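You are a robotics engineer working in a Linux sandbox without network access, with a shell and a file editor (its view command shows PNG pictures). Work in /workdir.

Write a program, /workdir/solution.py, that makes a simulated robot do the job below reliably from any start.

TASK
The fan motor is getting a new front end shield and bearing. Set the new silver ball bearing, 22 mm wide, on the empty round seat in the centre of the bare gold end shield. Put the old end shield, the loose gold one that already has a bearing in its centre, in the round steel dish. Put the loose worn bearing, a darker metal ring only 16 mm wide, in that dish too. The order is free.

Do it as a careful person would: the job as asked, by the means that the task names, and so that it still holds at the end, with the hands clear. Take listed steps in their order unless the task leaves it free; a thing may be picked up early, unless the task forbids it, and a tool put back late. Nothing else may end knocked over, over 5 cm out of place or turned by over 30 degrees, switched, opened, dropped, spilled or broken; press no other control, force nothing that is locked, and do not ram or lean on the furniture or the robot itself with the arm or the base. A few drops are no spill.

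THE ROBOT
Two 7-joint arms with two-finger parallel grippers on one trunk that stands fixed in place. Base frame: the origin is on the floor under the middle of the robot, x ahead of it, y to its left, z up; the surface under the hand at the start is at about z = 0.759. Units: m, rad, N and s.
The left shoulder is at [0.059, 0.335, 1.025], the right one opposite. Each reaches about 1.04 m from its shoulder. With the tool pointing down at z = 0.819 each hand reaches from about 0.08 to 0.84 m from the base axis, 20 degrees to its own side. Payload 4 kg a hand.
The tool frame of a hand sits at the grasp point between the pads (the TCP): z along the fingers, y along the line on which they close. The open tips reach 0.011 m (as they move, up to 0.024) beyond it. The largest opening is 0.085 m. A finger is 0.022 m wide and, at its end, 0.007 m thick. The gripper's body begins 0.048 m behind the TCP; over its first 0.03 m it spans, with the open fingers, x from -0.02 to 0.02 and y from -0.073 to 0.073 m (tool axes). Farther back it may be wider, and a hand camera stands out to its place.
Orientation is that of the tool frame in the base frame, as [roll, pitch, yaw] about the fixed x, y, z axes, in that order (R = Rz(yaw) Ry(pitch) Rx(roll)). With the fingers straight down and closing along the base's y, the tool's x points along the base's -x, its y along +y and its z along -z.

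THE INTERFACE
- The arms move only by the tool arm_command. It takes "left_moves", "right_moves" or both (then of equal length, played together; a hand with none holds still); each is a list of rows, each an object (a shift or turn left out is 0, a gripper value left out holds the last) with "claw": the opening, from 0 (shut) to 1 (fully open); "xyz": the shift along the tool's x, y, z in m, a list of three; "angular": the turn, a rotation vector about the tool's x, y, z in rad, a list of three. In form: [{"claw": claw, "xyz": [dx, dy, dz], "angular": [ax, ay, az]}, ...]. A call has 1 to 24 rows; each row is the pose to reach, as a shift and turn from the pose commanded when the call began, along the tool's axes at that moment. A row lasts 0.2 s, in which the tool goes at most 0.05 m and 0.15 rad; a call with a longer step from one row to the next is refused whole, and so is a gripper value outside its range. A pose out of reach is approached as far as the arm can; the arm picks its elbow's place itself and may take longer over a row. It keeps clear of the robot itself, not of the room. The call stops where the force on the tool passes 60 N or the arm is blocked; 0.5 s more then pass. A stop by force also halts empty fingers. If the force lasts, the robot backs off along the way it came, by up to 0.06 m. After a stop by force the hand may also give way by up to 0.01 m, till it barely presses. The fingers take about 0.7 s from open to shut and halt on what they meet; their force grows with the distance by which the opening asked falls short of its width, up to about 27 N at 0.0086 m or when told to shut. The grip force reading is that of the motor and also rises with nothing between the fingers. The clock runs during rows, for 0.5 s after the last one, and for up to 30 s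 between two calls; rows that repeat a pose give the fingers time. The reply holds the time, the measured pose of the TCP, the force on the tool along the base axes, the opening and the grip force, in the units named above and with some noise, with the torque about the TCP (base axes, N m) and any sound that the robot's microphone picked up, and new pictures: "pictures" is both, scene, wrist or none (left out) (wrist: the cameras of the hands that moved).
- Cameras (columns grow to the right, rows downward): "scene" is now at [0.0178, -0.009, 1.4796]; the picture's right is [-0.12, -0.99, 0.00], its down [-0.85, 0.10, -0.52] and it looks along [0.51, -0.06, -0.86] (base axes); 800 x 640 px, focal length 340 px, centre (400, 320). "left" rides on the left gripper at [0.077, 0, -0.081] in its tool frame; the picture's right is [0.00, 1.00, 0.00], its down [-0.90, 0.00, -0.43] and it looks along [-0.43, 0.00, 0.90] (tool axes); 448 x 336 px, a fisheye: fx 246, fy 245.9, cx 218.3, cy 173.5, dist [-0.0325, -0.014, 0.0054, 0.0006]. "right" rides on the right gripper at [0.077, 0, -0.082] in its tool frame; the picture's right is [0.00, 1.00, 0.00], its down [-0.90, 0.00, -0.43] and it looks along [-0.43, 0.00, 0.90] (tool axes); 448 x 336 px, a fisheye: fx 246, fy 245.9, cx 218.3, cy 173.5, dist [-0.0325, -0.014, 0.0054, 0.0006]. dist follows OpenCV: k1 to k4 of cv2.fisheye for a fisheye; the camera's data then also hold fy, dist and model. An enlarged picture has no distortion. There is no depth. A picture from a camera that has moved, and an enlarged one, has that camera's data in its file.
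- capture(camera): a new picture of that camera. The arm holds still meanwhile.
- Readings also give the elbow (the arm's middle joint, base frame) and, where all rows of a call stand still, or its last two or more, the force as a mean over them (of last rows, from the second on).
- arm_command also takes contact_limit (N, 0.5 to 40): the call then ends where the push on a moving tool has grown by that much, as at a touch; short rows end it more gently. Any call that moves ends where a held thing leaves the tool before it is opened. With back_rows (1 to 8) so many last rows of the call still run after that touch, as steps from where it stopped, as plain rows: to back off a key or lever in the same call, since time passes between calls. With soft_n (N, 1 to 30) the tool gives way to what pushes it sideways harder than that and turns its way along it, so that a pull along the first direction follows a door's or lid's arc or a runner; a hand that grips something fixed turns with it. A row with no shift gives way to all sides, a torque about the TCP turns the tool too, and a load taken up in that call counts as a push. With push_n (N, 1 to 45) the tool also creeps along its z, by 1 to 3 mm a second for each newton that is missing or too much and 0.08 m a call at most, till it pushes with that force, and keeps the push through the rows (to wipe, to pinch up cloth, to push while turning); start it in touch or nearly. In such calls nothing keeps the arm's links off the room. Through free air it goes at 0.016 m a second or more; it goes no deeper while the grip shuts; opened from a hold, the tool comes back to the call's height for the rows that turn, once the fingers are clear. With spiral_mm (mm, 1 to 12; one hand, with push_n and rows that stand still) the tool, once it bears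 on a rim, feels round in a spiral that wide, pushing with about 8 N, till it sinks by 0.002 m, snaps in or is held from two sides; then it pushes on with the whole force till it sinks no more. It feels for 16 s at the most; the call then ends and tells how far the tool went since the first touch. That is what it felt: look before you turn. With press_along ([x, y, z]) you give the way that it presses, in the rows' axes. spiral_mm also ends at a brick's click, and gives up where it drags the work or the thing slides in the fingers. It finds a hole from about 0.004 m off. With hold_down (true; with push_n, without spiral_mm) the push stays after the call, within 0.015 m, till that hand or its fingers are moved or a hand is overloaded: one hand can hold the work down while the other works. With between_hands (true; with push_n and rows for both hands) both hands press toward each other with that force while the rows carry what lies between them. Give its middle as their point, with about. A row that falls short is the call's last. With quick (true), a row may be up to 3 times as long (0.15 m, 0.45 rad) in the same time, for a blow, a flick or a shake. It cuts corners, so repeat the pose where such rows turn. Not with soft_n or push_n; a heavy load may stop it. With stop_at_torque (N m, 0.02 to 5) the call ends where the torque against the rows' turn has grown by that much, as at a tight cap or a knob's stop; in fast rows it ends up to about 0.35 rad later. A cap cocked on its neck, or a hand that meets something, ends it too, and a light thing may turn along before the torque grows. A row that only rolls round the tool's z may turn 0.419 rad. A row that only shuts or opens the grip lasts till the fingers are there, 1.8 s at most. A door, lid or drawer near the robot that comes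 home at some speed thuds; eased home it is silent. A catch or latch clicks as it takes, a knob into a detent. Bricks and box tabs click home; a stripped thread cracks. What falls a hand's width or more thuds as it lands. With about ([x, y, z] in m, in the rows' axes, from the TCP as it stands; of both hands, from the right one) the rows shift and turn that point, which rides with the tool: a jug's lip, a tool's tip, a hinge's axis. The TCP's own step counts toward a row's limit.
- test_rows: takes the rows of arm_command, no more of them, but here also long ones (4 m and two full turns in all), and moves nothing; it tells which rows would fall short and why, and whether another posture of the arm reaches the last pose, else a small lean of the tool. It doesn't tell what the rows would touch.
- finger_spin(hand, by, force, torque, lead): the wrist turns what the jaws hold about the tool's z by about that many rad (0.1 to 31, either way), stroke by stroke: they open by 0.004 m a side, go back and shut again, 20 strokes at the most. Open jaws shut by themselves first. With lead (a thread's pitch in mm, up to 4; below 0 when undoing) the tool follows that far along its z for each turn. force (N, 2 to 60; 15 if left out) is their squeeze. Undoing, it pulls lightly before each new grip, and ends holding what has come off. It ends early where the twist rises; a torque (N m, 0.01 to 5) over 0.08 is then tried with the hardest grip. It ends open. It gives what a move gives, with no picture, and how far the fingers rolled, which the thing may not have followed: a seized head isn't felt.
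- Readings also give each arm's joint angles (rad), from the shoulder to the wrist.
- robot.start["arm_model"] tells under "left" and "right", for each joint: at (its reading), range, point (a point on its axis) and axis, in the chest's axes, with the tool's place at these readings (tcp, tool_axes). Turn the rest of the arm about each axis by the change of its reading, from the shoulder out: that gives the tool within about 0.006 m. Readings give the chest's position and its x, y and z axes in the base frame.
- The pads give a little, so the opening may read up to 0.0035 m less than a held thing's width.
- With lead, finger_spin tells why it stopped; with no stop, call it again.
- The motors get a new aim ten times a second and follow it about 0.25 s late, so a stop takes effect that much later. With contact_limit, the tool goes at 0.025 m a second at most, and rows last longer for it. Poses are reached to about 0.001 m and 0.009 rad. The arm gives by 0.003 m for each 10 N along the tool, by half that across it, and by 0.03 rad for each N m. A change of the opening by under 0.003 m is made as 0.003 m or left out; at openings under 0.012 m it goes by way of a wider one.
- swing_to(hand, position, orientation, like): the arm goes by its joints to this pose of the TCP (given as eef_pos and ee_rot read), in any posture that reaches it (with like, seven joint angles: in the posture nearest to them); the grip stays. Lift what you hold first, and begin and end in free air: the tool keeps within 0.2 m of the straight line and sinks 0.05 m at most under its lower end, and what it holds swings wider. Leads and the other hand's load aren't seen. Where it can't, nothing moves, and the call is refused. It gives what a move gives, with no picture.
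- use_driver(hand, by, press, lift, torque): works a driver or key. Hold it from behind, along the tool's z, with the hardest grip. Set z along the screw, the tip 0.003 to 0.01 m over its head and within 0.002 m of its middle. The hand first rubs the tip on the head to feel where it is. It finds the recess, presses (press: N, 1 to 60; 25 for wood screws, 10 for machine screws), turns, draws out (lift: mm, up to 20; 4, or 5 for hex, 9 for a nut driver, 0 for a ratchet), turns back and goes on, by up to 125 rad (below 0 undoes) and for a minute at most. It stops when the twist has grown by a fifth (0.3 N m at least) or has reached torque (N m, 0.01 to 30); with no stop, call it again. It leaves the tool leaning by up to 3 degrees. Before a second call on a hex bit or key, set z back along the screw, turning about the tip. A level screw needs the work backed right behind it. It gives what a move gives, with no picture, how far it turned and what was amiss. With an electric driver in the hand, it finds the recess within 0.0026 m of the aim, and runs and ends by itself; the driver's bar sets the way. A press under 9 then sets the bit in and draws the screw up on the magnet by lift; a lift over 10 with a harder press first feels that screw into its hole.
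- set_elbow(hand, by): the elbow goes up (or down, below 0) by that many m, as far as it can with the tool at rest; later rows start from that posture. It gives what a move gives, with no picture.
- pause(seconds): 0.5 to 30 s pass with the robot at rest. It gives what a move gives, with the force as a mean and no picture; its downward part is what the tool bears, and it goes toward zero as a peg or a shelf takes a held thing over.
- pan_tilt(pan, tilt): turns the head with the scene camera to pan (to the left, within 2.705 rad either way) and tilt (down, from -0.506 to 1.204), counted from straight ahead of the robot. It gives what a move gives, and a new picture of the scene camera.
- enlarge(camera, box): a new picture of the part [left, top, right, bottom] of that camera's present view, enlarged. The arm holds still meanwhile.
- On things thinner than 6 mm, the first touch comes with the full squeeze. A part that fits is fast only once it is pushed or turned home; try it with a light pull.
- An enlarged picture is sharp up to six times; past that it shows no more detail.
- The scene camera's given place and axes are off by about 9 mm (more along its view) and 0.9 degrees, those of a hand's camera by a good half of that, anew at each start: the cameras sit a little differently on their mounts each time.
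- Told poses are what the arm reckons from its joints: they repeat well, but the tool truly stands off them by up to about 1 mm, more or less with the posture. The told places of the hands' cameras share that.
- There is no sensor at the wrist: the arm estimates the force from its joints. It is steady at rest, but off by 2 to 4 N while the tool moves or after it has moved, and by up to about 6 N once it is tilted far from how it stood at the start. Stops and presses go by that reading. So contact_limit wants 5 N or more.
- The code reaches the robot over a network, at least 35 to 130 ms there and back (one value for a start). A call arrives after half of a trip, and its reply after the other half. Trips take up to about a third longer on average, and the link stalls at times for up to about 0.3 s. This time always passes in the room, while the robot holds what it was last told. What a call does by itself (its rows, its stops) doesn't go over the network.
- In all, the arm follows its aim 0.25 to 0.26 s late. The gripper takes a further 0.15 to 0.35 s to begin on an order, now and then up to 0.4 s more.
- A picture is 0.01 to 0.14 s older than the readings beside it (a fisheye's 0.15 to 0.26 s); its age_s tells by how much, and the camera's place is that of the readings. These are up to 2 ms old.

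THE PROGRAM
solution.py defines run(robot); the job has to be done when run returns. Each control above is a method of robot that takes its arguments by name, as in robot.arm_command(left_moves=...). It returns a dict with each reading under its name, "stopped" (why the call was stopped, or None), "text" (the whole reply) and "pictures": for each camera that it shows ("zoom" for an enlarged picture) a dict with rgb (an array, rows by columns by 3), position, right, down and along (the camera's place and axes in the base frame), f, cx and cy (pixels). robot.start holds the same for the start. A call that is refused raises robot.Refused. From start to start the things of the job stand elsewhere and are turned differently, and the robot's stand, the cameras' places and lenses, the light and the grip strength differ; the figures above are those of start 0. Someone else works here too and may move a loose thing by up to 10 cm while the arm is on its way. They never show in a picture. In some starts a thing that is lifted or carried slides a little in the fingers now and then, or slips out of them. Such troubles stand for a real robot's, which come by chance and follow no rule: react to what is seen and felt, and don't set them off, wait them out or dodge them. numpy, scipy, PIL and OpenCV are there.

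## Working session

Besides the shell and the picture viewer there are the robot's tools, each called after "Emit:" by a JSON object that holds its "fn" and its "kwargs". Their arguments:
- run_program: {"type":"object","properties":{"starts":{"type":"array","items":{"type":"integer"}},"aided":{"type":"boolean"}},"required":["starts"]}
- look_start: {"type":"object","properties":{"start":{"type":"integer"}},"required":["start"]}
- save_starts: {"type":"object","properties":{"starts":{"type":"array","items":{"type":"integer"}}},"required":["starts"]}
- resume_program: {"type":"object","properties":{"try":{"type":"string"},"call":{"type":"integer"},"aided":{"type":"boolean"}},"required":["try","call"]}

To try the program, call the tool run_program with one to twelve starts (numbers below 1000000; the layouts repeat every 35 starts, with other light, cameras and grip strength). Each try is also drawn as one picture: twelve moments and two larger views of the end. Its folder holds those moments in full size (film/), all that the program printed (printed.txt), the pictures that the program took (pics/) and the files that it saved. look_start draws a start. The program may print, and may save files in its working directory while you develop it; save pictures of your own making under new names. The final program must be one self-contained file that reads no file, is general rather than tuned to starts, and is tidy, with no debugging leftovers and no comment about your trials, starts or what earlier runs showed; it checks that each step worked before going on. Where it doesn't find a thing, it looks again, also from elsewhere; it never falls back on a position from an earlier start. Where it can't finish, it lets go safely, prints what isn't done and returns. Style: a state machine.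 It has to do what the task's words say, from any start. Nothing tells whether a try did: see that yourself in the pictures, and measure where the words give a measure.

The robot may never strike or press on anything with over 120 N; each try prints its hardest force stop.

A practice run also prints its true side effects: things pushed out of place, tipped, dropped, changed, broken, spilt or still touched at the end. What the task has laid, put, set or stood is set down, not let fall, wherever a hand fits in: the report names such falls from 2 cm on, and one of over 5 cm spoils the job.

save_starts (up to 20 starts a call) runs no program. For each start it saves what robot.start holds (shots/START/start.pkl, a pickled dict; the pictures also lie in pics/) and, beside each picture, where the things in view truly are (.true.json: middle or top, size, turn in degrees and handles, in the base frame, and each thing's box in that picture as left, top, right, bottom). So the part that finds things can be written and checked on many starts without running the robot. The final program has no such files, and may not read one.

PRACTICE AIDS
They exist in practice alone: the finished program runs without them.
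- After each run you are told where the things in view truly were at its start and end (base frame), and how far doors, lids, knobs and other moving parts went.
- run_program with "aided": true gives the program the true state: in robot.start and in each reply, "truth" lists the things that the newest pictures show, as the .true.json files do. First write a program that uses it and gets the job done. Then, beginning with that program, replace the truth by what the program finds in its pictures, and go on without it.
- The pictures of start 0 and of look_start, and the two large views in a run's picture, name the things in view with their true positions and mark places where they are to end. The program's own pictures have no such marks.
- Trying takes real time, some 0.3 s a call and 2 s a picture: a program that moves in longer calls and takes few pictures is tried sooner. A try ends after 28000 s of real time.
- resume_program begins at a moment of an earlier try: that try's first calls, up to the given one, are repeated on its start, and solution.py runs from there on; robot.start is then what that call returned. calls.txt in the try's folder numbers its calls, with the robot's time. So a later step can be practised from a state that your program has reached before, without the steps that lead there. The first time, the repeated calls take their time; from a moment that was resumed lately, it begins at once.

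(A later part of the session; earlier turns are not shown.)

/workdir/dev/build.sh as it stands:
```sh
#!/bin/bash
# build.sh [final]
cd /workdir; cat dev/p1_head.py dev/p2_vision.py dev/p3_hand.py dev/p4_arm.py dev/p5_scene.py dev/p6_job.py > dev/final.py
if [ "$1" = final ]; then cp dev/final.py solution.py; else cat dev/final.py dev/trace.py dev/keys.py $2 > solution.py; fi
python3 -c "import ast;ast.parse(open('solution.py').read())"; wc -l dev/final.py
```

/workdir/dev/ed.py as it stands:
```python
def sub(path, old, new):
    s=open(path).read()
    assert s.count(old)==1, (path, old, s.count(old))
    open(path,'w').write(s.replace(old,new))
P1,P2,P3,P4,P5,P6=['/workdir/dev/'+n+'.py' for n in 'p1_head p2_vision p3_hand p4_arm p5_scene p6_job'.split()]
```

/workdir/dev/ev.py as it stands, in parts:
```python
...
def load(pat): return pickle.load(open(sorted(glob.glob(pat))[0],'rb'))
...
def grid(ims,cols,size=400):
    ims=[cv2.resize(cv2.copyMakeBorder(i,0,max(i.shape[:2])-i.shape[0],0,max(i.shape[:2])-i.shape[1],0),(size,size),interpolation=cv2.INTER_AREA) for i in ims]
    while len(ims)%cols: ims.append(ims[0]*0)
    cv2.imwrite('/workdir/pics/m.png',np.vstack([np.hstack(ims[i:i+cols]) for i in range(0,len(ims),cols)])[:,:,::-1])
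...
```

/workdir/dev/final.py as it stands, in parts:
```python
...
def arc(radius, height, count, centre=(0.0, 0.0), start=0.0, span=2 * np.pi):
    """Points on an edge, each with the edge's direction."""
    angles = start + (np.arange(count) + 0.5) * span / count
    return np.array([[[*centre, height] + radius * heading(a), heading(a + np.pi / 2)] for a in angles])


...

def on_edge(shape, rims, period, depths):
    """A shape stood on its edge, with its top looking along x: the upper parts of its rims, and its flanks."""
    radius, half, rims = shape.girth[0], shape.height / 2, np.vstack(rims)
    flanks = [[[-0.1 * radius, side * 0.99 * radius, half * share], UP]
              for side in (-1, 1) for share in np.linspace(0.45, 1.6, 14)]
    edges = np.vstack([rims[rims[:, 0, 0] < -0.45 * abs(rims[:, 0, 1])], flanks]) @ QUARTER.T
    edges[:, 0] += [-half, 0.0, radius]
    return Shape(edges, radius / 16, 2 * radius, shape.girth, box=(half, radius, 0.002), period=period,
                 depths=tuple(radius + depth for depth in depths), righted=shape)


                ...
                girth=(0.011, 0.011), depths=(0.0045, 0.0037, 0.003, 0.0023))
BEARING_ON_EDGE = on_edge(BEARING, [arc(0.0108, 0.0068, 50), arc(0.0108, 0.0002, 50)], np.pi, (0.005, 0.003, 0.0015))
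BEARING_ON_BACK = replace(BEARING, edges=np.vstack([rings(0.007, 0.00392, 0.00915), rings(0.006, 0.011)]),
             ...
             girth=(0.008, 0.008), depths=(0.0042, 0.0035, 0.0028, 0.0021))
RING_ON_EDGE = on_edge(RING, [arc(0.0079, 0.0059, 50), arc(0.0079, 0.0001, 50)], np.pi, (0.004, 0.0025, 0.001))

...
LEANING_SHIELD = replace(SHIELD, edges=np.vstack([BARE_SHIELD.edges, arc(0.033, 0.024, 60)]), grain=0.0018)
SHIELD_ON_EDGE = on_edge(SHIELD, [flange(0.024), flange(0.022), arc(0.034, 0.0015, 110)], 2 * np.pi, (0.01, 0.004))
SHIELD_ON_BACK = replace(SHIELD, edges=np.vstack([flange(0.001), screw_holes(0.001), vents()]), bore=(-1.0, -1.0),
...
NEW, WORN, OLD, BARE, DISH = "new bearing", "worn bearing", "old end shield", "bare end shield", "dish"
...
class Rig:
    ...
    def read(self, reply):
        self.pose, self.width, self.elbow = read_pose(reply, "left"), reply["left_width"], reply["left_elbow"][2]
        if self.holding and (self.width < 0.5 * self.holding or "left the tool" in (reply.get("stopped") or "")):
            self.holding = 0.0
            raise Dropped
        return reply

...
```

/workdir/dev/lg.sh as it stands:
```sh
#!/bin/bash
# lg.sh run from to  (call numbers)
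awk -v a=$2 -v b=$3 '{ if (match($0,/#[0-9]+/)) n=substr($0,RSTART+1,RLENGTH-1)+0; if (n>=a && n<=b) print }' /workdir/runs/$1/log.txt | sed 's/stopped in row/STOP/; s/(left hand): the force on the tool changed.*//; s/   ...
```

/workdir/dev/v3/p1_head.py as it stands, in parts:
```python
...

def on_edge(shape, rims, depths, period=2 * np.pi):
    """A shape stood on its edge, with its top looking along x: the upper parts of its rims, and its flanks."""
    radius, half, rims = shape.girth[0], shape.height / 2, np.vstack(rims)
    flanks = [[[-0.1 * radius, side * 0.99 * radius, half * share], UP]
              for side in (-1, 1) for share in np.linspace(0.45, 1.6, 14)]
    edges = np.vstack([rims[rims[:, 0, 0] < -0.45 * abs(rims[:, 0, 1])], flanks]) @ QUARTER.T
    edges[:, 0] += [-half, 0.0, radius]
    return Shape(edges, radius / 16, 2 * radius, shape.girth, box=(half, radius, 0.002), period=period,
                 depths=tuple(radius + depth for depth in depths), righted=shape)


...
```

```bash
cd /workdir && dev/lg.sh 018_start3 98 225 | grep -v "bare end\|view v" | cut -c1-150
```

```text
 #98 t178.2 arm 3 [0.6133 0.162 0.7862] rot [-0.04 -0.3 ] w 0.0211 f [ 1. -1. -1.] q6 0.87 el [0.38 0.28 1.29] 
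 #99 t179.5 arm 4 [0.613 0.1619 0.824 ] rot [-0.04 -0.3 ] w 0.0211 f [ 2. -0. -2.] q6 0.95 el [0.37 0.28 1.31] 
== CARRY new bearing t180 #99
 release plan new bearing cost 8.2 open 0.032 [0.6449 0.079 0.7936] tilt 2 az -24
 INJECTED drop new bearing 0.022 [0.6381 0.0985 0.797 ]
 #100 t183.7 arm 5 [0.6375 0.0987 0.8231] rot [-0.04 -0.39] w 0.0 f [ 2. -0. -0.] q6 1.05 el [0.39 0.25 1.28] 
 !! Dropped ()
== RECOVER new bearing t184 #100
 #101 t184.6 arm 2 [0.6378 0.0987 0.845 ] rot [-0.04 -0.39] w 0.0 f [ 2. 1. -2.] q6 1.10 el [0.38 0.25 1.28] 
== INSPECT new bearing t185 #101
 #102 t186.8 arm 8 [0.6128 0.0928 0.8941] rot [-0.45 -0.41] w 0.0848 f [ 1. 0. -2.] q6 0.42 el [0.29 0.28 1.38] 
 see new bearing [0.6369 0.0958 0.7664] q0.99 sl16 err [ 0.4 -1.4 0.3] tilt 16
== GRASP new bearing t189 #106
 grasp plan new bearing w 0.022 cost 35.7 open 0.036 [0.6346 0.1021 0.7928] tilt 5 az -1
 #107 t202.9 arm 9 [0.6305 0.1144 0.8461] rot [-0.08 -0. ] w 0.036 f [ 2. 0. -0.] q6 0.85 el [0.37 0.3 1.31] 
 #108 t205.3 arm 9 8 [0.6337 0.1052 0.8056] rot [-0.08 -0.01] w 0.036 f [1. 0. 0.] q6 0.78 el [0.38 0.3 1.29] 
 #109 t206.8 arm 5 8 [0.6347 0.1018 0.7929] rot [-0.08 -0.02] w 0.036 f [1. 0. 1.] q6 0.76 el [0.39 0.29 1.28] 
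 #110 t212.8 arm 3 [0.6347 0.1019 0.7931] rot [-0.08 -0.01] w 0.0244 f [1. 0. 2.] q6 0.76 el [0.39 0.29 1.28] 
 #111 t213.9 arm 3 [0.6346 0.1022 0.8257] rot [-0.08 -0.02] w 0.0244 f [ 2. 1. -2.] q6 0.83 el [0.38 0.3 1.3 ] 
== CARRY new bearing t214 #111
 release plan new bearing cost 8.1 open 0.032 [0.6472 0.0777 0.7943] tilt -5 az -24
 #112 t215.6 arm 5 [0.6472 0.0781 0.8243] rot [ 0.08 -0.41] w 0.0 f [ 1. 0. -1.] q6 1.33 el [0.41 0.22 1.23] 
 !! Dropped ()
== RECOVER new bearing t216 #112
 #113 t216.5 arm 2 [0.6471 0.0778 0.8454] rot [ 0.08 -0.41] w 0.0 f [ 1. 1. -2.] q6 1.37 el [0.41 0.22 1.24] 
== INSPECT new bearing t216 #113
 #114 t218.9 arm 9 [0.6135 0.0923 0.8941] rot [-0.45 -0.41] w 0.0852 f [ 2. 1. -3.] q6 0.43 el [0.29 0.28 1.37] 
 see new bearing
 #119 t225.1 arm 4 [0.613 0.0924 0.8634] rot [-0.45 -0.41] w 0.0852 f [0. 2. 1.] q6 0.35 el [0.3 0.27 1.36] 
 see new bearing
 #122 t235.7 arm 8 [0.6118 0.0719 0.8638] rot [-0.45 0.18] w 0.0852 f [ 1. -2. 1.] q6 0.55 el [0.26 0.15 1.35] 
 see new bearing [0.6397 0.1018 0.7692] q0.75B sl40 err [ 0.9 -1.3 -0.6] tilt 140
== GRASP new bearing t237 #124
 grasp plan new bearing w 0.022 cost 98.2 open 0.027 [0.6327 0.0875 0.7944] tilt 10 az 84
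 #125 t267.3 arm 15 [0.6292 0.086 0.8478] rot [-0.18 1.47] w 0.0271 f [ 1. -1. -0.] q6 0.93 el [0.3 0.11 1.29] 
 #126 t269.7 arm 9 8 [0.6298 0.0853 0.8066] rot [-0.18 1.46] w 0.0271 f [1. 1. 0.] q6 0.84 el [0.31 0.1 1.28] 
 #127 t271.3 arm 5 8 [0.6329 0.0876 0.7952] rot [-0.18 1.46] w 0.0271 f [0. 2. 1.] q6 0.83 el [0.32 0.1 1.27] 
 #128 t272.1 arm 1 [0.6329 0.087 0.7945] rot [-0.17 1.46] w 0.0271 f [1. 1. 1.] q6 0.80 el [0.31 0.1 1.27] 
 #129 t273.6 arm 3 [0.6329 0.087 0.7945] rot [-0.17 1.46] w 0.0216 f [ 1. 2. -0.] q6 0.80 el [0.31 0.1 1.27] 
 #130 t275.0 arm 4 [0.625 0.0814 0.8295] rot [-0.17 1.46] w 0.0216 f [ 2. -2. -0.] q6 0.87 el [0.3 0.11 1.29] 
== LAY_ASIDE new bearing t275 #130
 release plan new bearing cost 21.5 open 0.032 [0.4813 0.1135 0.7807] tilt 61 az 44
 #131 t278.7 arm 12 [0.4815 0.1132 0.8139] rot [-1.07 0.77] w 0.0216 f [ 1. -1. 2.] q6 0.71 el [ 0.06 -0.06 1.18] 
 #132 t280.4 arm 6 8 [0.4812 0.114 0.7876] rot [-1.07 0.77] w 0.0216 f [ 0. -2. 2.] q6 0.68 el [ 0.06 -0.07 1.16] 
 #133 t281.2 arm 1 [0.4813 0.1127 0.7889] rot [-1.07 0.76] w 0.0216 f [ 1. -2. 2.] q6 0.67 el [ 0.06 -0.07 1.16] 
 #134 t282.0 arm 1 [0.4812 0.1139 0.7888] rot [-1.07 0.77] w 0.0216 f [ 1. -2. 1.] q6 0.68 el [ 0.07 -0.07 1.16] 
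 #135 t284.0 arm 11 6 [0.4808 0.1138 0.78 ] rot [-1.07 0.77] w 0.0216 f [ 1. -3. 2.] q6 0.67 el [ 0.07 -0.07 1.15] STOP 8 
 #136 t285.6 arm 3 [0.4808 0.1138 0.78 ] rot [-1.07 0.77] w 0.0324 f [ 1. -3. 2.] q6 0.67 el [ 0.07 -0.07 1.15] 
 #137 t286.8 arm 3 [0.4812 0.1148 0.8129] rot [-1.07 0.77] w 0.0324 f [-0. -2. 1.] q6 0.70 el [ 0.06 -0.06 1.18] 
== GRASP new bearing t287 #137
 grasp plan new bearing w 0.022 cost 12.1 open 0.036 [0.5119 0.1441 0.7887] tilt -25 az 44
 #138 t292.8 arm 19 [0.5217 0.1518 0.8572] rot [0.44 0.76] w 0.0364 f [-1. 0. -2.] q6 1.27 el [0.36 0.29 1.31] 
 #139 t295.1 arm 9 8 [0.5211 0.1534 0.8161] rot [0.44 0.77] w 0.0364 f [ 1. 2. -1.] q6 1.18 el [0.38 0.29 1.3 ] 
 #140 t297.9 arm 11 8 [0.5119 0.1439 0.7892] rot [0.44 0.77] w 0.0364 f [1. 3. 1.] q6 1.10 el [0.38 0.28 1.29] 
 #141 t299.5 arm 3 [0.5129 0.1447 0.7924] rot [0.44 0.78] w 0.0 f [2. 3. 8.] q6 1.11 el [0.38 0.28 1.29] 
 #142 t301.6 arm 3 [0.5127 0.1448 0.7924] rot [0.44 0.78] w 0.036 f [3. 2. 1.] q6 1.11 el [0.38 0.28 1.29] 
 #143 t303.2 arm 5 [0.5211 0.1527 0.8533] rot [0.44 0.77] w 0.036 f [ 2. 1. -2.] q6 1.26 el [0.36 0.29 1.31] 
== INSPECT new bearing t303 #143
 #144 t307.4 arm 18 [0.6045 0.0914 0.8949] rot [-0.45 -0.42] w 0.0852 f [ 1. -0. -1.] q6 0.41 el [0.27 0.26 1.38] 
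 #147 t310.8 arm 7 [0.473 0.1451 0.8838] rot [-0.4 -0.43] w 0.0852 f [ 2. -0. -0.] q6 0.24 el [0.2 0.29 1.42] 
 see new bearing [0.5149 0.1329 0.76 ] q0.89B sl0 err [ 0.9 -1.1 1. ] tilt 180
== GRASP new bearing t312 #149
 grasp plan new bearing w 0.022 cost 10.3 open 0.036 [0.5201 0.1306 0.787 ] tilt -25 az -24
 #150 t318.9 arm 12 [0.525 0.1276 0.84 ] rot [ 0.44 -0.42] w 0.0364 f [ 2. -0. 0.] q6 1.58 el [0.39 0.21 1.25] 
 #151 t321.1 arm 8 8 [0.5262 0.1286 0.7999] rot [ 0.44 -0.42] w 0.0364 f [ 1. -3. -0.] q6 1.50 el [0.4 0.2 1.23] 
 #152 t322.7 arm 5 8 [0.5196 0.13 0.7872] rot [ 0.44 -0.42] w 0.0364 f [ 2. -2. 2.] q6 1.46 el [0.4 0.2 1.23] 
 #153 t323.5 arm 1 [0.5198 0.13 0.7874] rot [ 0.44 -0.42] w 0.0364 f [ 2. -2. 2.] q6 1.46 el [0.4 0.2 1.23] 
 #154 t324.3 arm 1 [0.5207 0.131 0.7873] rot [ 0.44 -0.42] w 0.0364 f [ 2. -2. 1.] q6 1.46 el [0.41 0.2 1.23] 
 #155 t325.0 arm 1 [0.5201 0.1306 0.7874] rot [ 0.44 -0.41] w 0.0364 f [ 2. -1. 0.] q6 1.46 el [0.4 0.2 1.23] 
 #156 t326.6 arm 3 [0.5201 0.1306 0.7873] rot [ 0.44 -0.41] w 0.0221 f [ 2. -1. 0.] q6 1.46 el [0.4 0.2 1.23] 
 #157 t328.0 arm 4 [0.5198 0.1312 0.8237] rot [ 0.44 -0.41] w 0.0221 f [1. 1. 0.] q6 1.52 el [0.39 0.21 1.25] 
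== LAY_ASIDE new bearing t328 #157
 release plan new bearing cost 14.7 open 0.032 [0.4831 0.1153 0.7797] tilt 65 az 44
 #158 t333.0 arm 20 [0.4831 0.1146 0.8131] rot [-1.13 0.76] w 0.0221 f [ 1. -1. 2.] q6 0.67 el [-0. -0.08 1.08] 
 #159 t334.8 arm 6 8 [0.4831 0.1154 0.7876] rot [-1.13 0.77] w 0.0221 f [ 2. -1. 3.] q6 0.67 el [ 0. -0.08 1.06] 
 #160 t337.0 arm 10 6 [0.4829 0.1149 0.7788] rot [-1.13 0.77] w 0.0221 f [ 1. -3. 5.] q6 0.67 el [ 0. -0.09 1.06] STOP 8 
 #161 t338.5 arm 3 [0.4829 0.115 0.7788] rot [-1.13 0.78] w 0.0316 f [ 0. -3. 3.] q6 0.68 el [ 0. -0.09 1.06] 
 #162 t339.7 arm 3 [0.4832 0.1153 0.8139] rot [-1.13 0.78] w 0.0316 f [ 1. -2. -1.] q6 0.69 el [ 0. -0.08 1.08] 
== GRASP new bearing t340 #162
 grasp plan new bearing w 0.022 cost 15.2 open 0.036 [0.4859 0.1178 0.7831] tilt 64 az 44
 #163 t341.2 arm 4 [0.4616 0.0949 0.8508] rot [-1.12 0.77] w 0.0355 f [ 1. -3. 1.] q6 0.77 el [-0.02 -0.07 1.12] 
 #165 t346.4 arm 8 8 [0.4614 0.0948 0.8106] rot [-1.12 0.77] w 0.0355 f [ 1. -2. 4.] q6 1.07 el [ 0.16 -0.02 1.23] 
 #166 t350.0 arm 15 8 [0.4866 0.1181 0.7834] rot [-1.13 0.76] w 0.0355 f [-0. -3. 4.] q6 0.99 el [ 0.18 -0.03 1.21] 
 #167 t350.7 arm 1 [0.4853 0.1177 0.7833] rot [-1.12 0.77] w 0.0355 f [ 0. -3. 4.] q6 0.98 el [ 0.17 -0.03 1.21] 
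 #168 t352.3 arm 3 [0.4853 0.1177 0.7833] rot [-1.12 0.77] w 0.0216 f [ 0. -3. 4.] q6 0.98 el [ 0.17 -0.03 1.21] 
 #169 t353.5 arm 3 [0.4853 0.1179 0.8178] rot [-1.12 0.77] w 0.0216 f [-0. -1. 1.] q6 1.01 el [ 0.17 -0.02 1.24] 
== LAY_ASIDE new bearing t354 #169
 release plan new bearing cost 5.0 open 0.032 [0.509 0.1275 0.7861] tilt -26 az -25
 #170 t358.3 arm 20 [0.5087 0.1267 0.8199] rot [ 0.45 -0.43] w 0.0216 f [ 1. -1. -1.] q6 1.61 el [0.43 0.29 1.21] 
 #171 t360.1 arm 6 8 [0.5098 0.1278 0.7938] rot [ 0.45 -0.44] w 0.0216 f [1. 0. 0.] q6 1.57 el [0.44 0.29 1.2 ] 
 #172 t360.8 arm 1 [0.5093 0.1278 0.7942] rot [ 0.45 -0.43] w 0.0216 f [2. 1. 0.] q6 1.56 el [0.44 0.29 1.2 ] 
 #173 t362.9 arm 11 6 [0.5089 0.1273 0.786 ] rot [ 0.45 -0.43] w 0.0216 f [1. 1. 1.] q6 1.54 el [0.44 0.29 1.2 ] STOP 8 
 #174 t364.5 arm 3 [0.5089 0.1273 0.786 ] rot [ 0.45 -0.43] w 0.0316 f [1. 2. 1.] q6 1.54 el [0.44 0.29 1.2 ] 
 #175 t365.6 arm 3 [0.5094 0.1275 0.8201] rot [ 0.45 -0.43] w 0.0316 f [ 2. -1. 0.] q6 1.60 el [0.43 0.29 1.22] 
== INSPECT new bearing t366 #175
 #176 t368.8 arm 13 [0.6059 0.0925 0.894 ] rot [-0.45 -0.42] w 0.0852 f [ 4. -1. -1.] q6 0.57 el [0.32 0.34 1.36] 
 #179 t372.3 arm 7 [0.4767 0.1423 0.8688] rot [-0.36 -0.43] w 0.0852 f [ 1. -0. -0.] q6 0.42 el [0.26 0.36 1.4 ] 
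 see new bearing [0.4966 0.1314 0.76 ] q0.88B sl0 err [ 0.6 -0.6 1. ] tilt 180
== GRASP new bearing t373 #181
 grasp plan new bearing w 0.022 cost 10.3 open 0.036 [0.5017 0.129 0.787 ] tilt -25 az -25
 #182 t380.0 arm 10 [0.5069 0.125 0.8405] rot [ 0.44 -0.44] w 0.0364 f [2. 0. 1.] q6 1.63 el [0.43 0.29 1.23] 
 #183 t382.4 arm 9 8 [0.5077 0.1275 0.799 ] rot [ 0.44 -0.44] w 0.0364 f [0. 0. 0.] q6 1.54 el [0.44 0.29 1.21] 
 #184 t383.9 arm 5 8 [0.5021 0.1289 0.7874] rot [ 0.44 -0.44] w 0.0364 f [ 1. -1. 2.] q6 1.51 el [0.44 0.29 1.21] 
 #185 t385.7 arm 3 [0.502 0.1289 0.7877] rot [ 0.44 -0.44] w 0.0211 f [ 0. -1. 1.] q6 1.52 el [0.44 0.29 1.2 ] 
 #186 t387.1 arm 4 [0.5021 0.1288 0.824 ] rot [ 0.44 -0.44] w 0.0211 f [ 2. 0. -2.] q6 1.58 el [0.43 0.29 1.22] 
== LAY_ASIDE new bearing t387 #186
 release plan new bearing cost 14.5 open 0.032 [0.4831 0.1153 0.7797] tilt 65 az 44
 #187 t392.2 arm 20 [0.4827 0.1154 0.8131] rot [-1.14 0.78] w 0.0211 f [ 1. -1. 2.] q6 0.88 el [ 0.12 -0.04 1.21] 
 #188 t394.0 arm 6 8 [0.4832 0.1153 0.7884] rot [-1.13 0.77] w 0.0211 f [ 2. -2. 2.] q6 0.85 el [ 0.12 -0.05 1.19] 
 #189 t394.7 arm 1 [0.4831 0.1147 0.788 ] rot [-1.13 0.76] w 0.0211 f [ 1. -3. 2.] q6 0.86 el [ 0.12 -0.05 1.19] 
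 #190 t396.9 arm 11 6 [0.4827 0.1147 0.7795] rot [-1.13 0.77] w 0.0211 f [ 1. -3. 2.] q6 0.84 el [ 0.12 -0.06 1.18] STOP 8 
 #191 t398.5 arm 3 [0.4827 0.1147 0.7795] rot [-1.13 0.77] w 0.0324 f [ 0. -2. 1.] q6 0.84 el [ 0.12 -0.06 1.18] 
 #192 t399.7 arm 3 [0.4829 0.1157 0.8128] rot [-1.13 0.77] w 0.0324 f [-1. -4. 1.] q6 0.87 el [ 0.12 -0.04 1.21] 
== GRASP new bearing t400 #192
 grasp plan new bearing w 0.022 cost 15.2 open 0.036 [0.4857 0.1176 0.7838] tilt 64 az 44
 #193 t401.5 arm 5 [0.4614 0.0933 0.8516] rot [-1.12 0.75] w 0.0364 f [ 1. -2. 2.] q6 0.97 el [ 0.1 -0.03 1.24] 
 #194 t403.6 arm 8 8 [0.4617 0.095 0.8123] rot [-1.12 0.78] w 0.0364 f [ 0. -2. 4.] q6 0.92 el [ 0.1 -0.05 1.21] 
 #195 t407.2 arm 15 8 [0.4858 0.1175 0.7834] rot [-1.12 0.77] w 0.0364 f [-0. -2. 3.] q6 0.82 el [ 0.12 -0.05 1.19] 
 #196 t409.0 arm 3 [0.4858 0.1175 0.7834] rot [-1.12 0.77] w 0.0216 f [-0. -2. 4.] q6 0.82 el [ 0.12 -0.05 1.19] 
 #197 t410.1 arm 3 [0.4859 0.1174 0.8182] rot [-1.12 0.77] w 0.0216 f [-0. -1. 3.] q6 0.86 el [ 0.12 -0.04 1.22] 
== LAY_ASIDE new bearing t410 #197
 release plan new bearing cost 5.0 open 0.032 [0.509 0.1275 0.7861] tilt -26 az -25
 #198 t414.9 arm 20 [0.5087 0.1278 0.8205] rot [ 0.45 -0.43] w 0.0216 f [ 1. -1. 0.] q6 1.59 el [0.43 0.28 1.22] 
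 #199 t416.6 arm 6 8 [0.5086 0.1276 0.7936] rot [ 0.45 -0.44] w 0.0216 f [ 2. -0. 0.] q6 1.54 el [0.44 0.28 1.2 ] 
 #200 t418.7 arm 10 6 [0.5092 0.1275 0.7859] rot [ 0.45 -0.44] w 0.0216 f [ 1. 0. -1.] q6 1.53 el [0.44 0.28 1.2 ] STOP 8 
 #201 t420.3 arm 3 [0.5093 0.1275 0.7858] rot [ 0.46 -0.44] w 0.0316 f [ 1. -0. -1.] q6 1.54 el [0.44 0.28 1.2 ] 
 #202 t421.5 arm 3 [0.509 0.1268 0.8195] rot [ 0.46 -0.44] w 0.0316 f [ 1. -1. 0.] q6 1.60 el [0.43 0.28 1.22] 
== INSPECT new bearing t422 #202
 #203 t425.0 arm 14 [0.6072 0.0947 0.8945] rot [-0.45 -0.41] w 0.0852 f [1. 0. 1.] q6 0.53 el [0.31 0.33 1.36] 
 #206 t428.6 arm 7 [0.477 0.1421 0.8692] rot [-0.35 -0.43] w 0.0852 f [ 2. -0. 1.] q6 0.39 el [0.25 0.34 1.4 ] 
 see new bearing [0.4983 0.1333 0.76 ] q0.85B sl0 err [ 1.3 -0.7 1. ] tilt 180
== GRASP new bearing t430 #208
 grasp plan new bearing w 0.022 cost 10.3 open 0.036 [0.5034 0.131 0.787 ] tilt -25 az -25
 #209 t435.5 arm 10 [0.5086 0.1283 0.8403] rot [ 0.44 -0.43] w 0.0364 f [3. 0. 0.] q6 1.61 el [0.42 0.28 1.23] 
 #210 t437.9 arm 9 8 [0.5096 0.1285 0.8001] rot [ 0.44 -0.43] w 0.0364 f [ 0. -1. 2.] q6 1.53 el [0.43 0.28 1.21] 
 #211 t439.4 arm 5 8 [0.5035 0.1308 0.7868] rot [ 0.44 -0.43] w 0.0364 f [ 1. -1. 1.] q6 1.49 el [0.43 0.28 1.21] 
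 #212 t441.2 arm 3 [0.5034 0.1309 0.7867] rot [ 0.44 -0.44] w 0.0216 f [ 1. -2. 0.] q6 1.50 el [0.44 0.28 1.21] 
 #213 t442.6 arm 4 [0.503 0.1306 0.8241] rot [ 0.44 -0.43] w 0.0216 f [2. 0. 0.] q6 1.57 el [0.43 0.28 1.23] 
== LAY_ASIDE new bearing t443 #213
 release plan new bearing cost 14.4 open 0.032 [0.4831 0.1153 0.7797] tilt 65 az 44
 #214 t447.5 arm 20 [0.4832 0.1147 0.8138] rot [-1.13 0.76] w 0.0216 f [ 2. -2. 2.] q6 0.82 el [ 0.09 -0.05 1.2 ] 
 #215 t449.5 arm 6 8 [0.4839 0.1156 0.7874] rot [-1.14 0.77] w 0.0216 f [-1. -2. 2.] q6 0.80 el [ 0.1 -0.06 1.17] 
 #216 t450.5 arm 1 [0.4826 0.1163 0.7872] rot [-1.13 0.78] w 0.0216 f [-0. -2. 2.] q6 0.78 el [ 0.1 -0.06 1.17] 
 #217 t451.2 arm 1 [0.4825 0.115 0.7881] rot [-1.13 0.76] w 0.0216 f [ 0. -3. 2.] q6 0.80 el [ 0.1 -0.06 1.17] 
 #218 t452.0 arm 1 [0.4836 0.115 0.7871] rot [-1.13 0.76] w 0.0216 f [ 0. -2. 2.] q6 0.79 el [ 0.1 -0.06 1.17] 
 #219 t454.0 arm 10 6 [0.4831 0.1149 0.7792] rot [-1.13 0.76] w 0.0216 f [-1. -4. 4.] q6 0.79 el [ 0.1 -0.06 1.17] STOP 7 
 #220 t455.5 arm 3 [0.4831 0.1148 0.7792] rot [-1.13 0.76] w 0.0324 f [-1. -4. 3.] q6 0.79 el [ 0.1 -0.06 1.17] 
 #221 t456.7 arm 3 [0.4827 0.1158 0.8137] rot [-1.13 0.76] w 0.0324 f [ 2. -2. 0.] q6 0.81 el [ 0.09 -0.05 1.2 ] 
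== GRASP new bearing t457 #221
 grasp plan new bearing w 0.022 cost 15.2 open 0.036 [0.4862 0.1178 0.7834] tilt 64 az 44
 #222 t458.2 arm 4 [0.4624 0.0939 0.8518] rot [-1.12 0.76] w 0.0364 f [ 1. -0. 2.] q6 0.91 el [ 0.08 -0.04 1.23] 
 #223 t460.6 arm 9 8 [0.4622 0.0946 0.8109] rot [-1.12 0.77] w 0.0364 f [ 1. -3. 3.] q6 0.87 el [ 0.08 -0.05 1.2 ] 
 #224 t464.2 arm 15 8 [0.4866 0.1183 0.7842] rot [-1.12 0.75] w 0.0364 f [-0. -3. 2.] q6 0.77 el [ 0.1 -0.06 1.17] 
 #225 t464.9 arm 1 [0.4857 0.1173 0.7837] rot [-1.12 0.76] w 0.0364 f [ 0. -2. 3.] q6 0.76 el [ 0.1 -0.06 1.17] 
```

```bash
cd /workdir && dev/lg.sh 018_start18 52 80 | cut -c1-150; cat > dev/e21.py <<'E'
exec(open('/workdir/dev/ev.py').read())
run=sys.argv[1]
fs=sorted(glob.glob('runs/%s/v*.pkl'%run))
ims=[load(f)['pic']['rgb'] for f in fs if int(f[-7:-4]) in map(int,sys.argv[2:])]
grid(ims,min(3,len(ims)),520)
E
ls runs/018_start18 runs/018_start18/film | tr '\n' ' '
```

```text
 #52 t114.0 arm 3 [ 0.6891 -0.1507 0.9251] rot [-0.45 -0.66] w 0.0853 f [ 0. -0. 0.] q6 0.98 el [0.37 0.16 1.25] 
 view v054 left [ 0.716 -0.171 0.802] 0.114
 see dish [ 0.716 -0.1707 0.76 ] q0.98 sl0 err [ 1. -0.7 0. ] tilt 0
 #55 t118.2 arm 12 [0.7955 0.0666 0.8896] rot [-0.56 -0.35] w 0.0853 f [ 0. -1. 1.] q6 0.62 el [0.39 0.27 1.28] 
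 view v057 left [0.84 0.051 0.784] 0.085
 see old end shield [0.8403 0.0507 0.76 ] q0.95 sl0 err [ 0.3 -0.3 -0. ] tilt 0
== GRASP old end shield t119 #57
 grasp plan old end shield w 0.070 cost 12.1 open 0.085 [0.8358 0.0542 0.787 ] tilt 37 az -38
 #58 t122.8 arm 7 [0.8177 0.0679 0.8559] rot [-0.64 -0.66] w 0.0853 f [-0. 0. 1.] q6 0.52 el [0.43 0.33 1.23] 
 #59 t125.1 arm 8 8 [0.8182 0.0675 0.8181] rot [-0.64 -0.66] w 0.0853 f [-0. -2. 0.] q6 0.45 el [0.44 0.33 1.21] 
 view v061 left [0.84 0.051 0.784] 0.057
 see old end shield [0.8403 0.0508 0.76 ] q0.95 sl0 err [ 0.3 -0.2 -0. ] tilt 0
 #62 t129.7 arm 13 8 [0.8355 0.0537 0.7867] rot [-0.64 -0.66] w 0.0853 f [-1. -1. 0.] q6 0.47 el [0.45 0.32 1.18] 
 #63 t131.8 arm 3 [0.8357 0.0543 0.7872] rot [-0.64 -0.65] w 0.0693 f [ 0. -1. -1.] q6 0.46 el [0.45 0.32 1.18] 
 #64 t133.4 arm 5 [0.8362 0.0545 0.8417] rot [-0.64 -0.65] w 0.0693 f [ 0. -2. -2.] q6 0.56 el [0.44 0.32 1.2 ] 
== CARRY old end shield t133 #64
 release plan old end shield cost 2.4 open 0.080 [ 0.7021 -0.16 0.801 ] tilt 37 az -38
 INJECTED drop old end shield 0.1 [ 0.756 -0.081 0.815]
 #65 t139.2 arm 14 [ 0.7513 -0.0775 0.8423] rot [-0.64 -0.66] w 0.0 f [ 0. -2. -0.] q6 0.43 el [0.4 0.22 1.24] 
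 !! Dropped ()
== RECOVER old end shield t139 #65
 #66 t140.0 arm 1 [ 0.7508 -0.0781 0.8514] rot [-0.64 -0.66] w 0.0 f [ 1. -1. -0.] q6 0.45 el [0.4 0.22 1.25] 
== INSPECT old end shield t140 #66
 #67 t142.2 arm 8 [ 0.688 -0.1495 0.9251] rot [-0.45 -0.66] w 0.0853 f [-1. -1. 0.] q6 0.96 el [0.37 0.16 1.25] 
 view v069 left [ 0.716 -0.171 0.802] 0.114
 see dish [ 0.7161 -0.1707 0.76 ] q0.99 sl0 err [ 1.1 -0.7 0. ] tilt 0
 #70 t145.4 arm 7 [ 0.7258 -0.0631 0.8942] rot [-0.45 -0.54] w 0.0853 f [ 0. -1. 0.] q6 0.84 el [0.38 0.2 1.26] 
 view v072 left [ 0.756 -0.081 0.784] 0.115
 see old end shield [ 0.7462 -0.0183 0.76 ] q0.79 sl0 err [ 0.2 -0.3 -0. ] tilt 0
== GRASP old end shield t146 #72
 grasp plan old end shield w 0.070 cost 2.9 open 0.085 [ 0.7445 -0.018 0.7878] tilt 23 az -13
 #73 t155.9 arm 7 [ 0.7326 -0.0156 0.8578] rot [-0.4 -0.24] w 0.0853 f [-0. -0. 1.] q6 0.84 el [0.38 0.19 1.26] 
 #74 t158.1 arm 8 8 [ 0.7321 -0.0148 0.8179] rot [-0.4 -0.23] w 0.0853 f [-1. -0. 1.] q6 0.76 el [0.39 0.19 1.24] 
 view v076 left [ 0.746 -0.018 0.784] 0.057
 see old end shield [ 0.7464 -0.0186 0.76 ] q0.84 sl0 err [ 0.4 -0.6 0. ] tilt 0
 #77 t163.8 arm 12 8 [ 0.7439 -0.0176 0.787 ] rot [-0.4 -0.23] w 0.0853 f [-1. -0. 2.] q6 0.74 el [0.4 0.18 1.21] 
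 #78 t164.6 arm 1 [ 0.7446 -0.019 0.7873] rot [-0.4 -0.23] w 0.0853 f [-0. -1. 1.] q6 0.74 el [0.4 0.18 1.21] 
 #79 t165.4 arm 1 [ 0.7453 -0.0177 0.7884] rot [-0.39 -0.23] w 0.0853 f [ 0. -0. 1.] q6 0.75 el [0.41 0.18 1.21] 
 #80 t166.2 arm 1 [ 0.7443 -0.0175 0.7878] rot [-0.4 -0.22] w 0.0853 f [-1. -2. 1.] q6 0.74 el [0.4 0.18 1.22] 
runs/018_start18: calls.txt film film.png log.txt pics printed.txt solution.py v007.pkl v009.pkl v012.pkl v015.pkl v018.pkl v021.pkl v024.pkl v027.pkl v031.pkl v039.pkl v041.pkl v049.pkl v051.pkl v054.pkl v057.pkl v061.pkl v069.pkl v072.pkl v076.pkl v085.pkl v087.pkl v098.pkl v100.pkl v103.pkl v105.pkl v108.pkl v111.pkl v115.pkl v123.pkl v125.pkl v133.pkl v135.pkl v138.pkl v140.pkl v143.pkl v145.pkl  runs/018_start18/film: 00_0s.png 01_14s.png 02_58s.png 03_77s.png 04_87s.png 05_108s.png 06_123s.png 07_145s.png 08_165s.png 09_193s.png 10_221s.png 11_254s.png 
```

View /workdir/runs/018_start18/film.png

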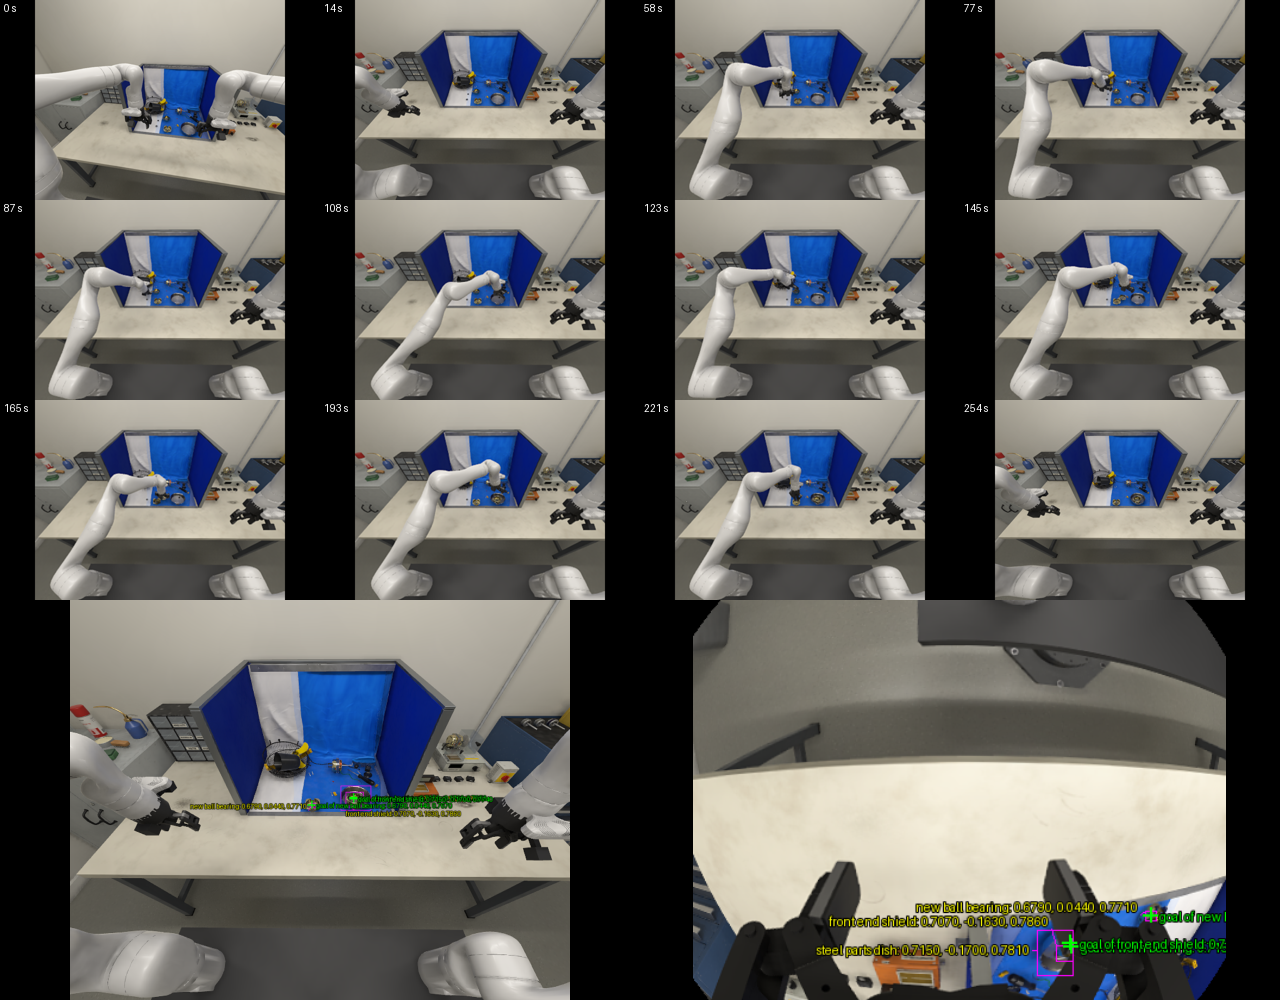

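```bash
cd /workdir && python3 dev/e21.py 018_start18 7 9 54 72 69 85
```

```text
(no output)
```

View /workdir/pics/m.png

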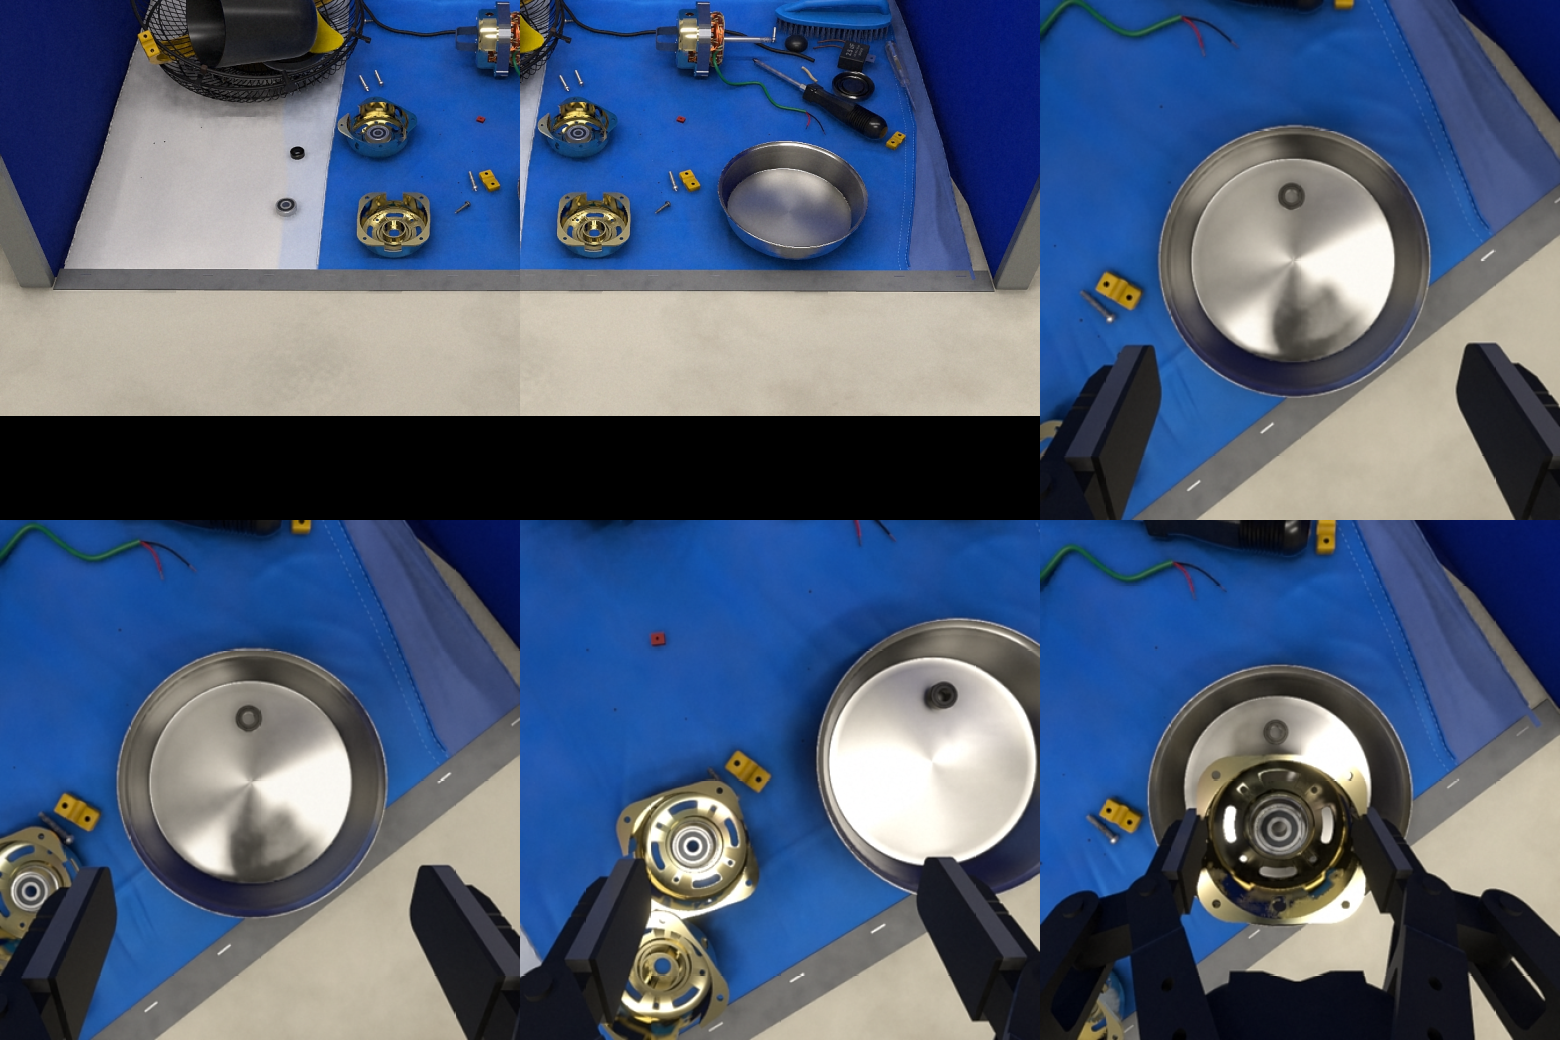

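```bash
cd /workdir && cat > /tmp/edit.py <<'E'
exec(open('dev/ed.py').read())
sub(P1,"def on_edge(shape, rims, period, depths):","def on_edge(shape, rims, depths, period=2 * np.pi):")
sub(P1,"arc(0.0108, 0.0002, 50)], np.pi, (0.005, 0.003, 0.0015))","arc(0.0108, 0.0002, 50)], (0.005, 0.003, 0.0015))")
sub(P1,"arc(0.0079, 0.0001, 50)], np.pi, (0.004, 0.0025, 0.001))","arc(0.0079, 0.0001, 50)], (0.004, 0.0025, 0.001), np.pi)")
sub(P1,"arc(0.034, 0.0015, 110)], 2 * np.pi, (0.01, 0.004))","arc(0.034, 0.0015, 110)], (0.01, 0.004))")
E
python3 /tmp/edit.py && cat > dev/inj.py <<'E'
INJECT = {3: {NEW: [0.022]}}
E
dev/build.sh dev dev/inj.py; for f in runs/0{09,10,11,12,13,14,15,16,17,18}_*/log.txt; do [ -f $f ] && awk -v f=${f:5:12} '/^== /{st=$2" "$3" "$4} /INJECTED/{inj=1} /!! Dropped/{ if(!inj) print f, st, last; inj=0} /^   #/{last=$0}' $f; done | sed 's/  */ /g; s/rot.*stopped in/STOP/; s/rot.*//; s/(left hand).*//' | cut -c1-110
```

```text
1404 dev/final.py
010_start1/l GRASP old end #68 t117.0 arm 5 [0.8342 0.0548 0.8425] STOP row 5 
011_start12/ GRASP old end #129 t232.4 arm 5 [ 0.7722 -0.1119 0.8431] 
011_start13/ GRASP new bearing #175 t412.1 arm 5 [0.5886 0.0544 0.8422] 
012_start21/ GRASP old end #62 t110.3 arm 5 [0.7846 0.1065 0.8425] STOP row 5 
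012_start24/ CARRY old end #70 t117.0 arm 14 [ 0.6985 -0.0248 0.841 ] STOP row 9 
012_start24/ CARRY old end #100 t195.0 arm 14 [ 0.6563 -0.1117 0.8426] STOP row 14 
012_start26/ GRASP new bearing #100 t154.3 arm 5 [0.5998 0.1338 0.8425] STOP row 5 
012_start29/ CARRY old end #66 t114.3 arm 14 [ 0.7649 -0.0771 0.8432] STOP row 5 
012_start29/ GRASP old end #96 t195.0 arm 5 [ 0.7636 -0.0196 0.8434] STOP row 5 
012_start32/ LAY_ASIDE new bearing #811 t1011.4 arm 10 8 [ 0.3616 -0.1503 0.8197] STOP row 5 
013_start26/ CARRY new bearing #100 t177.0 arm 5 [0.5887 0.0552 0.8227] STOP row 5 
014_start11/ GRASP old end #86 t186.6 arm 6 [ 0.5476 -0.1142 0.8596] STOP row 6 
014_start12/ CARRY worn bearing #38 t96.9 arm 19 [0.7787 0.0855 0.842 ] STOP row 4 
015_start11/ SET_DOWN worn bearing #41 t100.2 arm 7 8 [ 0.6484 -0.2614 0.8439] STOP row 1 
015_start11/ CARRY worn bearing #65 t148.1 arm 24 [ 0.6413 -0.2568 0.8384] STOP row 24 
015_start12/ CARRY new bearing #213 t576.5 arm 5 [0.6936 0.0467 0.8225] STOP row 5 
015_start13/ GRASP old end #63 t136.4 arm 5 [0.737 0.055 0.8372] STOP row 5 
015_start13/ LAY_ASIDE old end #111 t248.4 arm 14 [ 0.4569 -0.1064 0.8713] STOP row 14 
015_start26/ GRASP new bearing #99 t178.2 arm 4 [0.6005 0.1339 0.8165] STOP row 4 
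016_start12/ GRASP old end #138 t303.7 arm 5 [0.4966 0.0264 0.8426] STOP row 5 
016_start12/ GRASP old end #152 t329.7 arm 5 [0.4996 0.0209 0.8353] STOP row 5 
016_start12/ CARRY new bearing #201 t407.2 arm 5 [0.6944 0.0461 0.8232] STOP row 5 
017_start22/ LAY_ASIDE new bearing #128 t249.6 arm 20 [0.5004 0.1574 0.8278] STOP row 5 
017_start7/l LAY_ASIDE new bearing #132 t267.2 arm 20 [0.4407 0.197 0.8183] STOP row 19 
018_start24/ SET_DOWN worn bearing #61 t136.3 arm 10 6 [ 0.6845 -0.133 0.8075] STOP row 1 
018_start3/l CARRY new bearing #112 t215.6 arm 5 [0.6472 0.0781 0.8243] 
```

Emit:
{"fn": "run_program", "kwargs": {"starts": [3], "aided": true}}

```text
start 3: the program ran to its end; ended at 274 s after 144 calls; force stops 0; side effects: none; picture: runs/019_start3/film.png
truly, at the start (base frame, m): steel parts dish middle [0.664, -0.206, 0.781], turned -79.0 degrees; front end shield middle [0.79, 0.101, 0.772], turned -38.0 degrees; dish top [0.664, -0.206, 0.774], turned -79.0 degrees; new ball bearing middle [0.614, 0.163, 0.763], turned -34.0 degrees; bearing seat top [0.645, 0.08, 0.767], turned -90.0 degrees; bare end shield middle [0.645, 0.08, 0.772], turned -90.0 degrees
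truly, at the end (base frame, m): worn bearing middle [0.694, -0.232, 0.777], turned -131.0 degrees; steel parts dish middle [0.664, -0.206, 0.781], turned -79.0 degrees; front end shield middle [0.657, -0.198, 0.786], turned -41.0 degrees; dish top [0.664, -0.206, 0.774], turned -79.0 degrees; new ball bearing middle [0.635, 0.081, 0.774], turned -2.0 degrees; bearing seat top [0.629, 0.057, 0.767], turned -106.0 degrees
truly, parts that move: left front guard clip turns from 0 (shut) to 90 (open) degrees: 90 at the start, 90 to 90 on the way, 90 at the end; right front guard clip turns from 0 (shut) to 90 (open) degrees: 90 at the start, 90 to 90 on the way, 90 at the end; rotor shaft turns from 0 (shut) to 360 (open) degrees: 0 at the start, 0 to 0 on the way, 0 at the end; meter switch turns from 0 (shut) to 90 (open) degrees: 0 at the start, 0 to 0 on the way, 0 at the end
Not done: the new bearing isn't seen in its place in the bare end shield: it could not be taken, or would not stay.
cal:Non gra:wor gra:old gra:new [inj 0.022] Dropped(carry#100) gra:new gra:new Dropped(grasp#123) gra:newE t274 seat off 24.7
```

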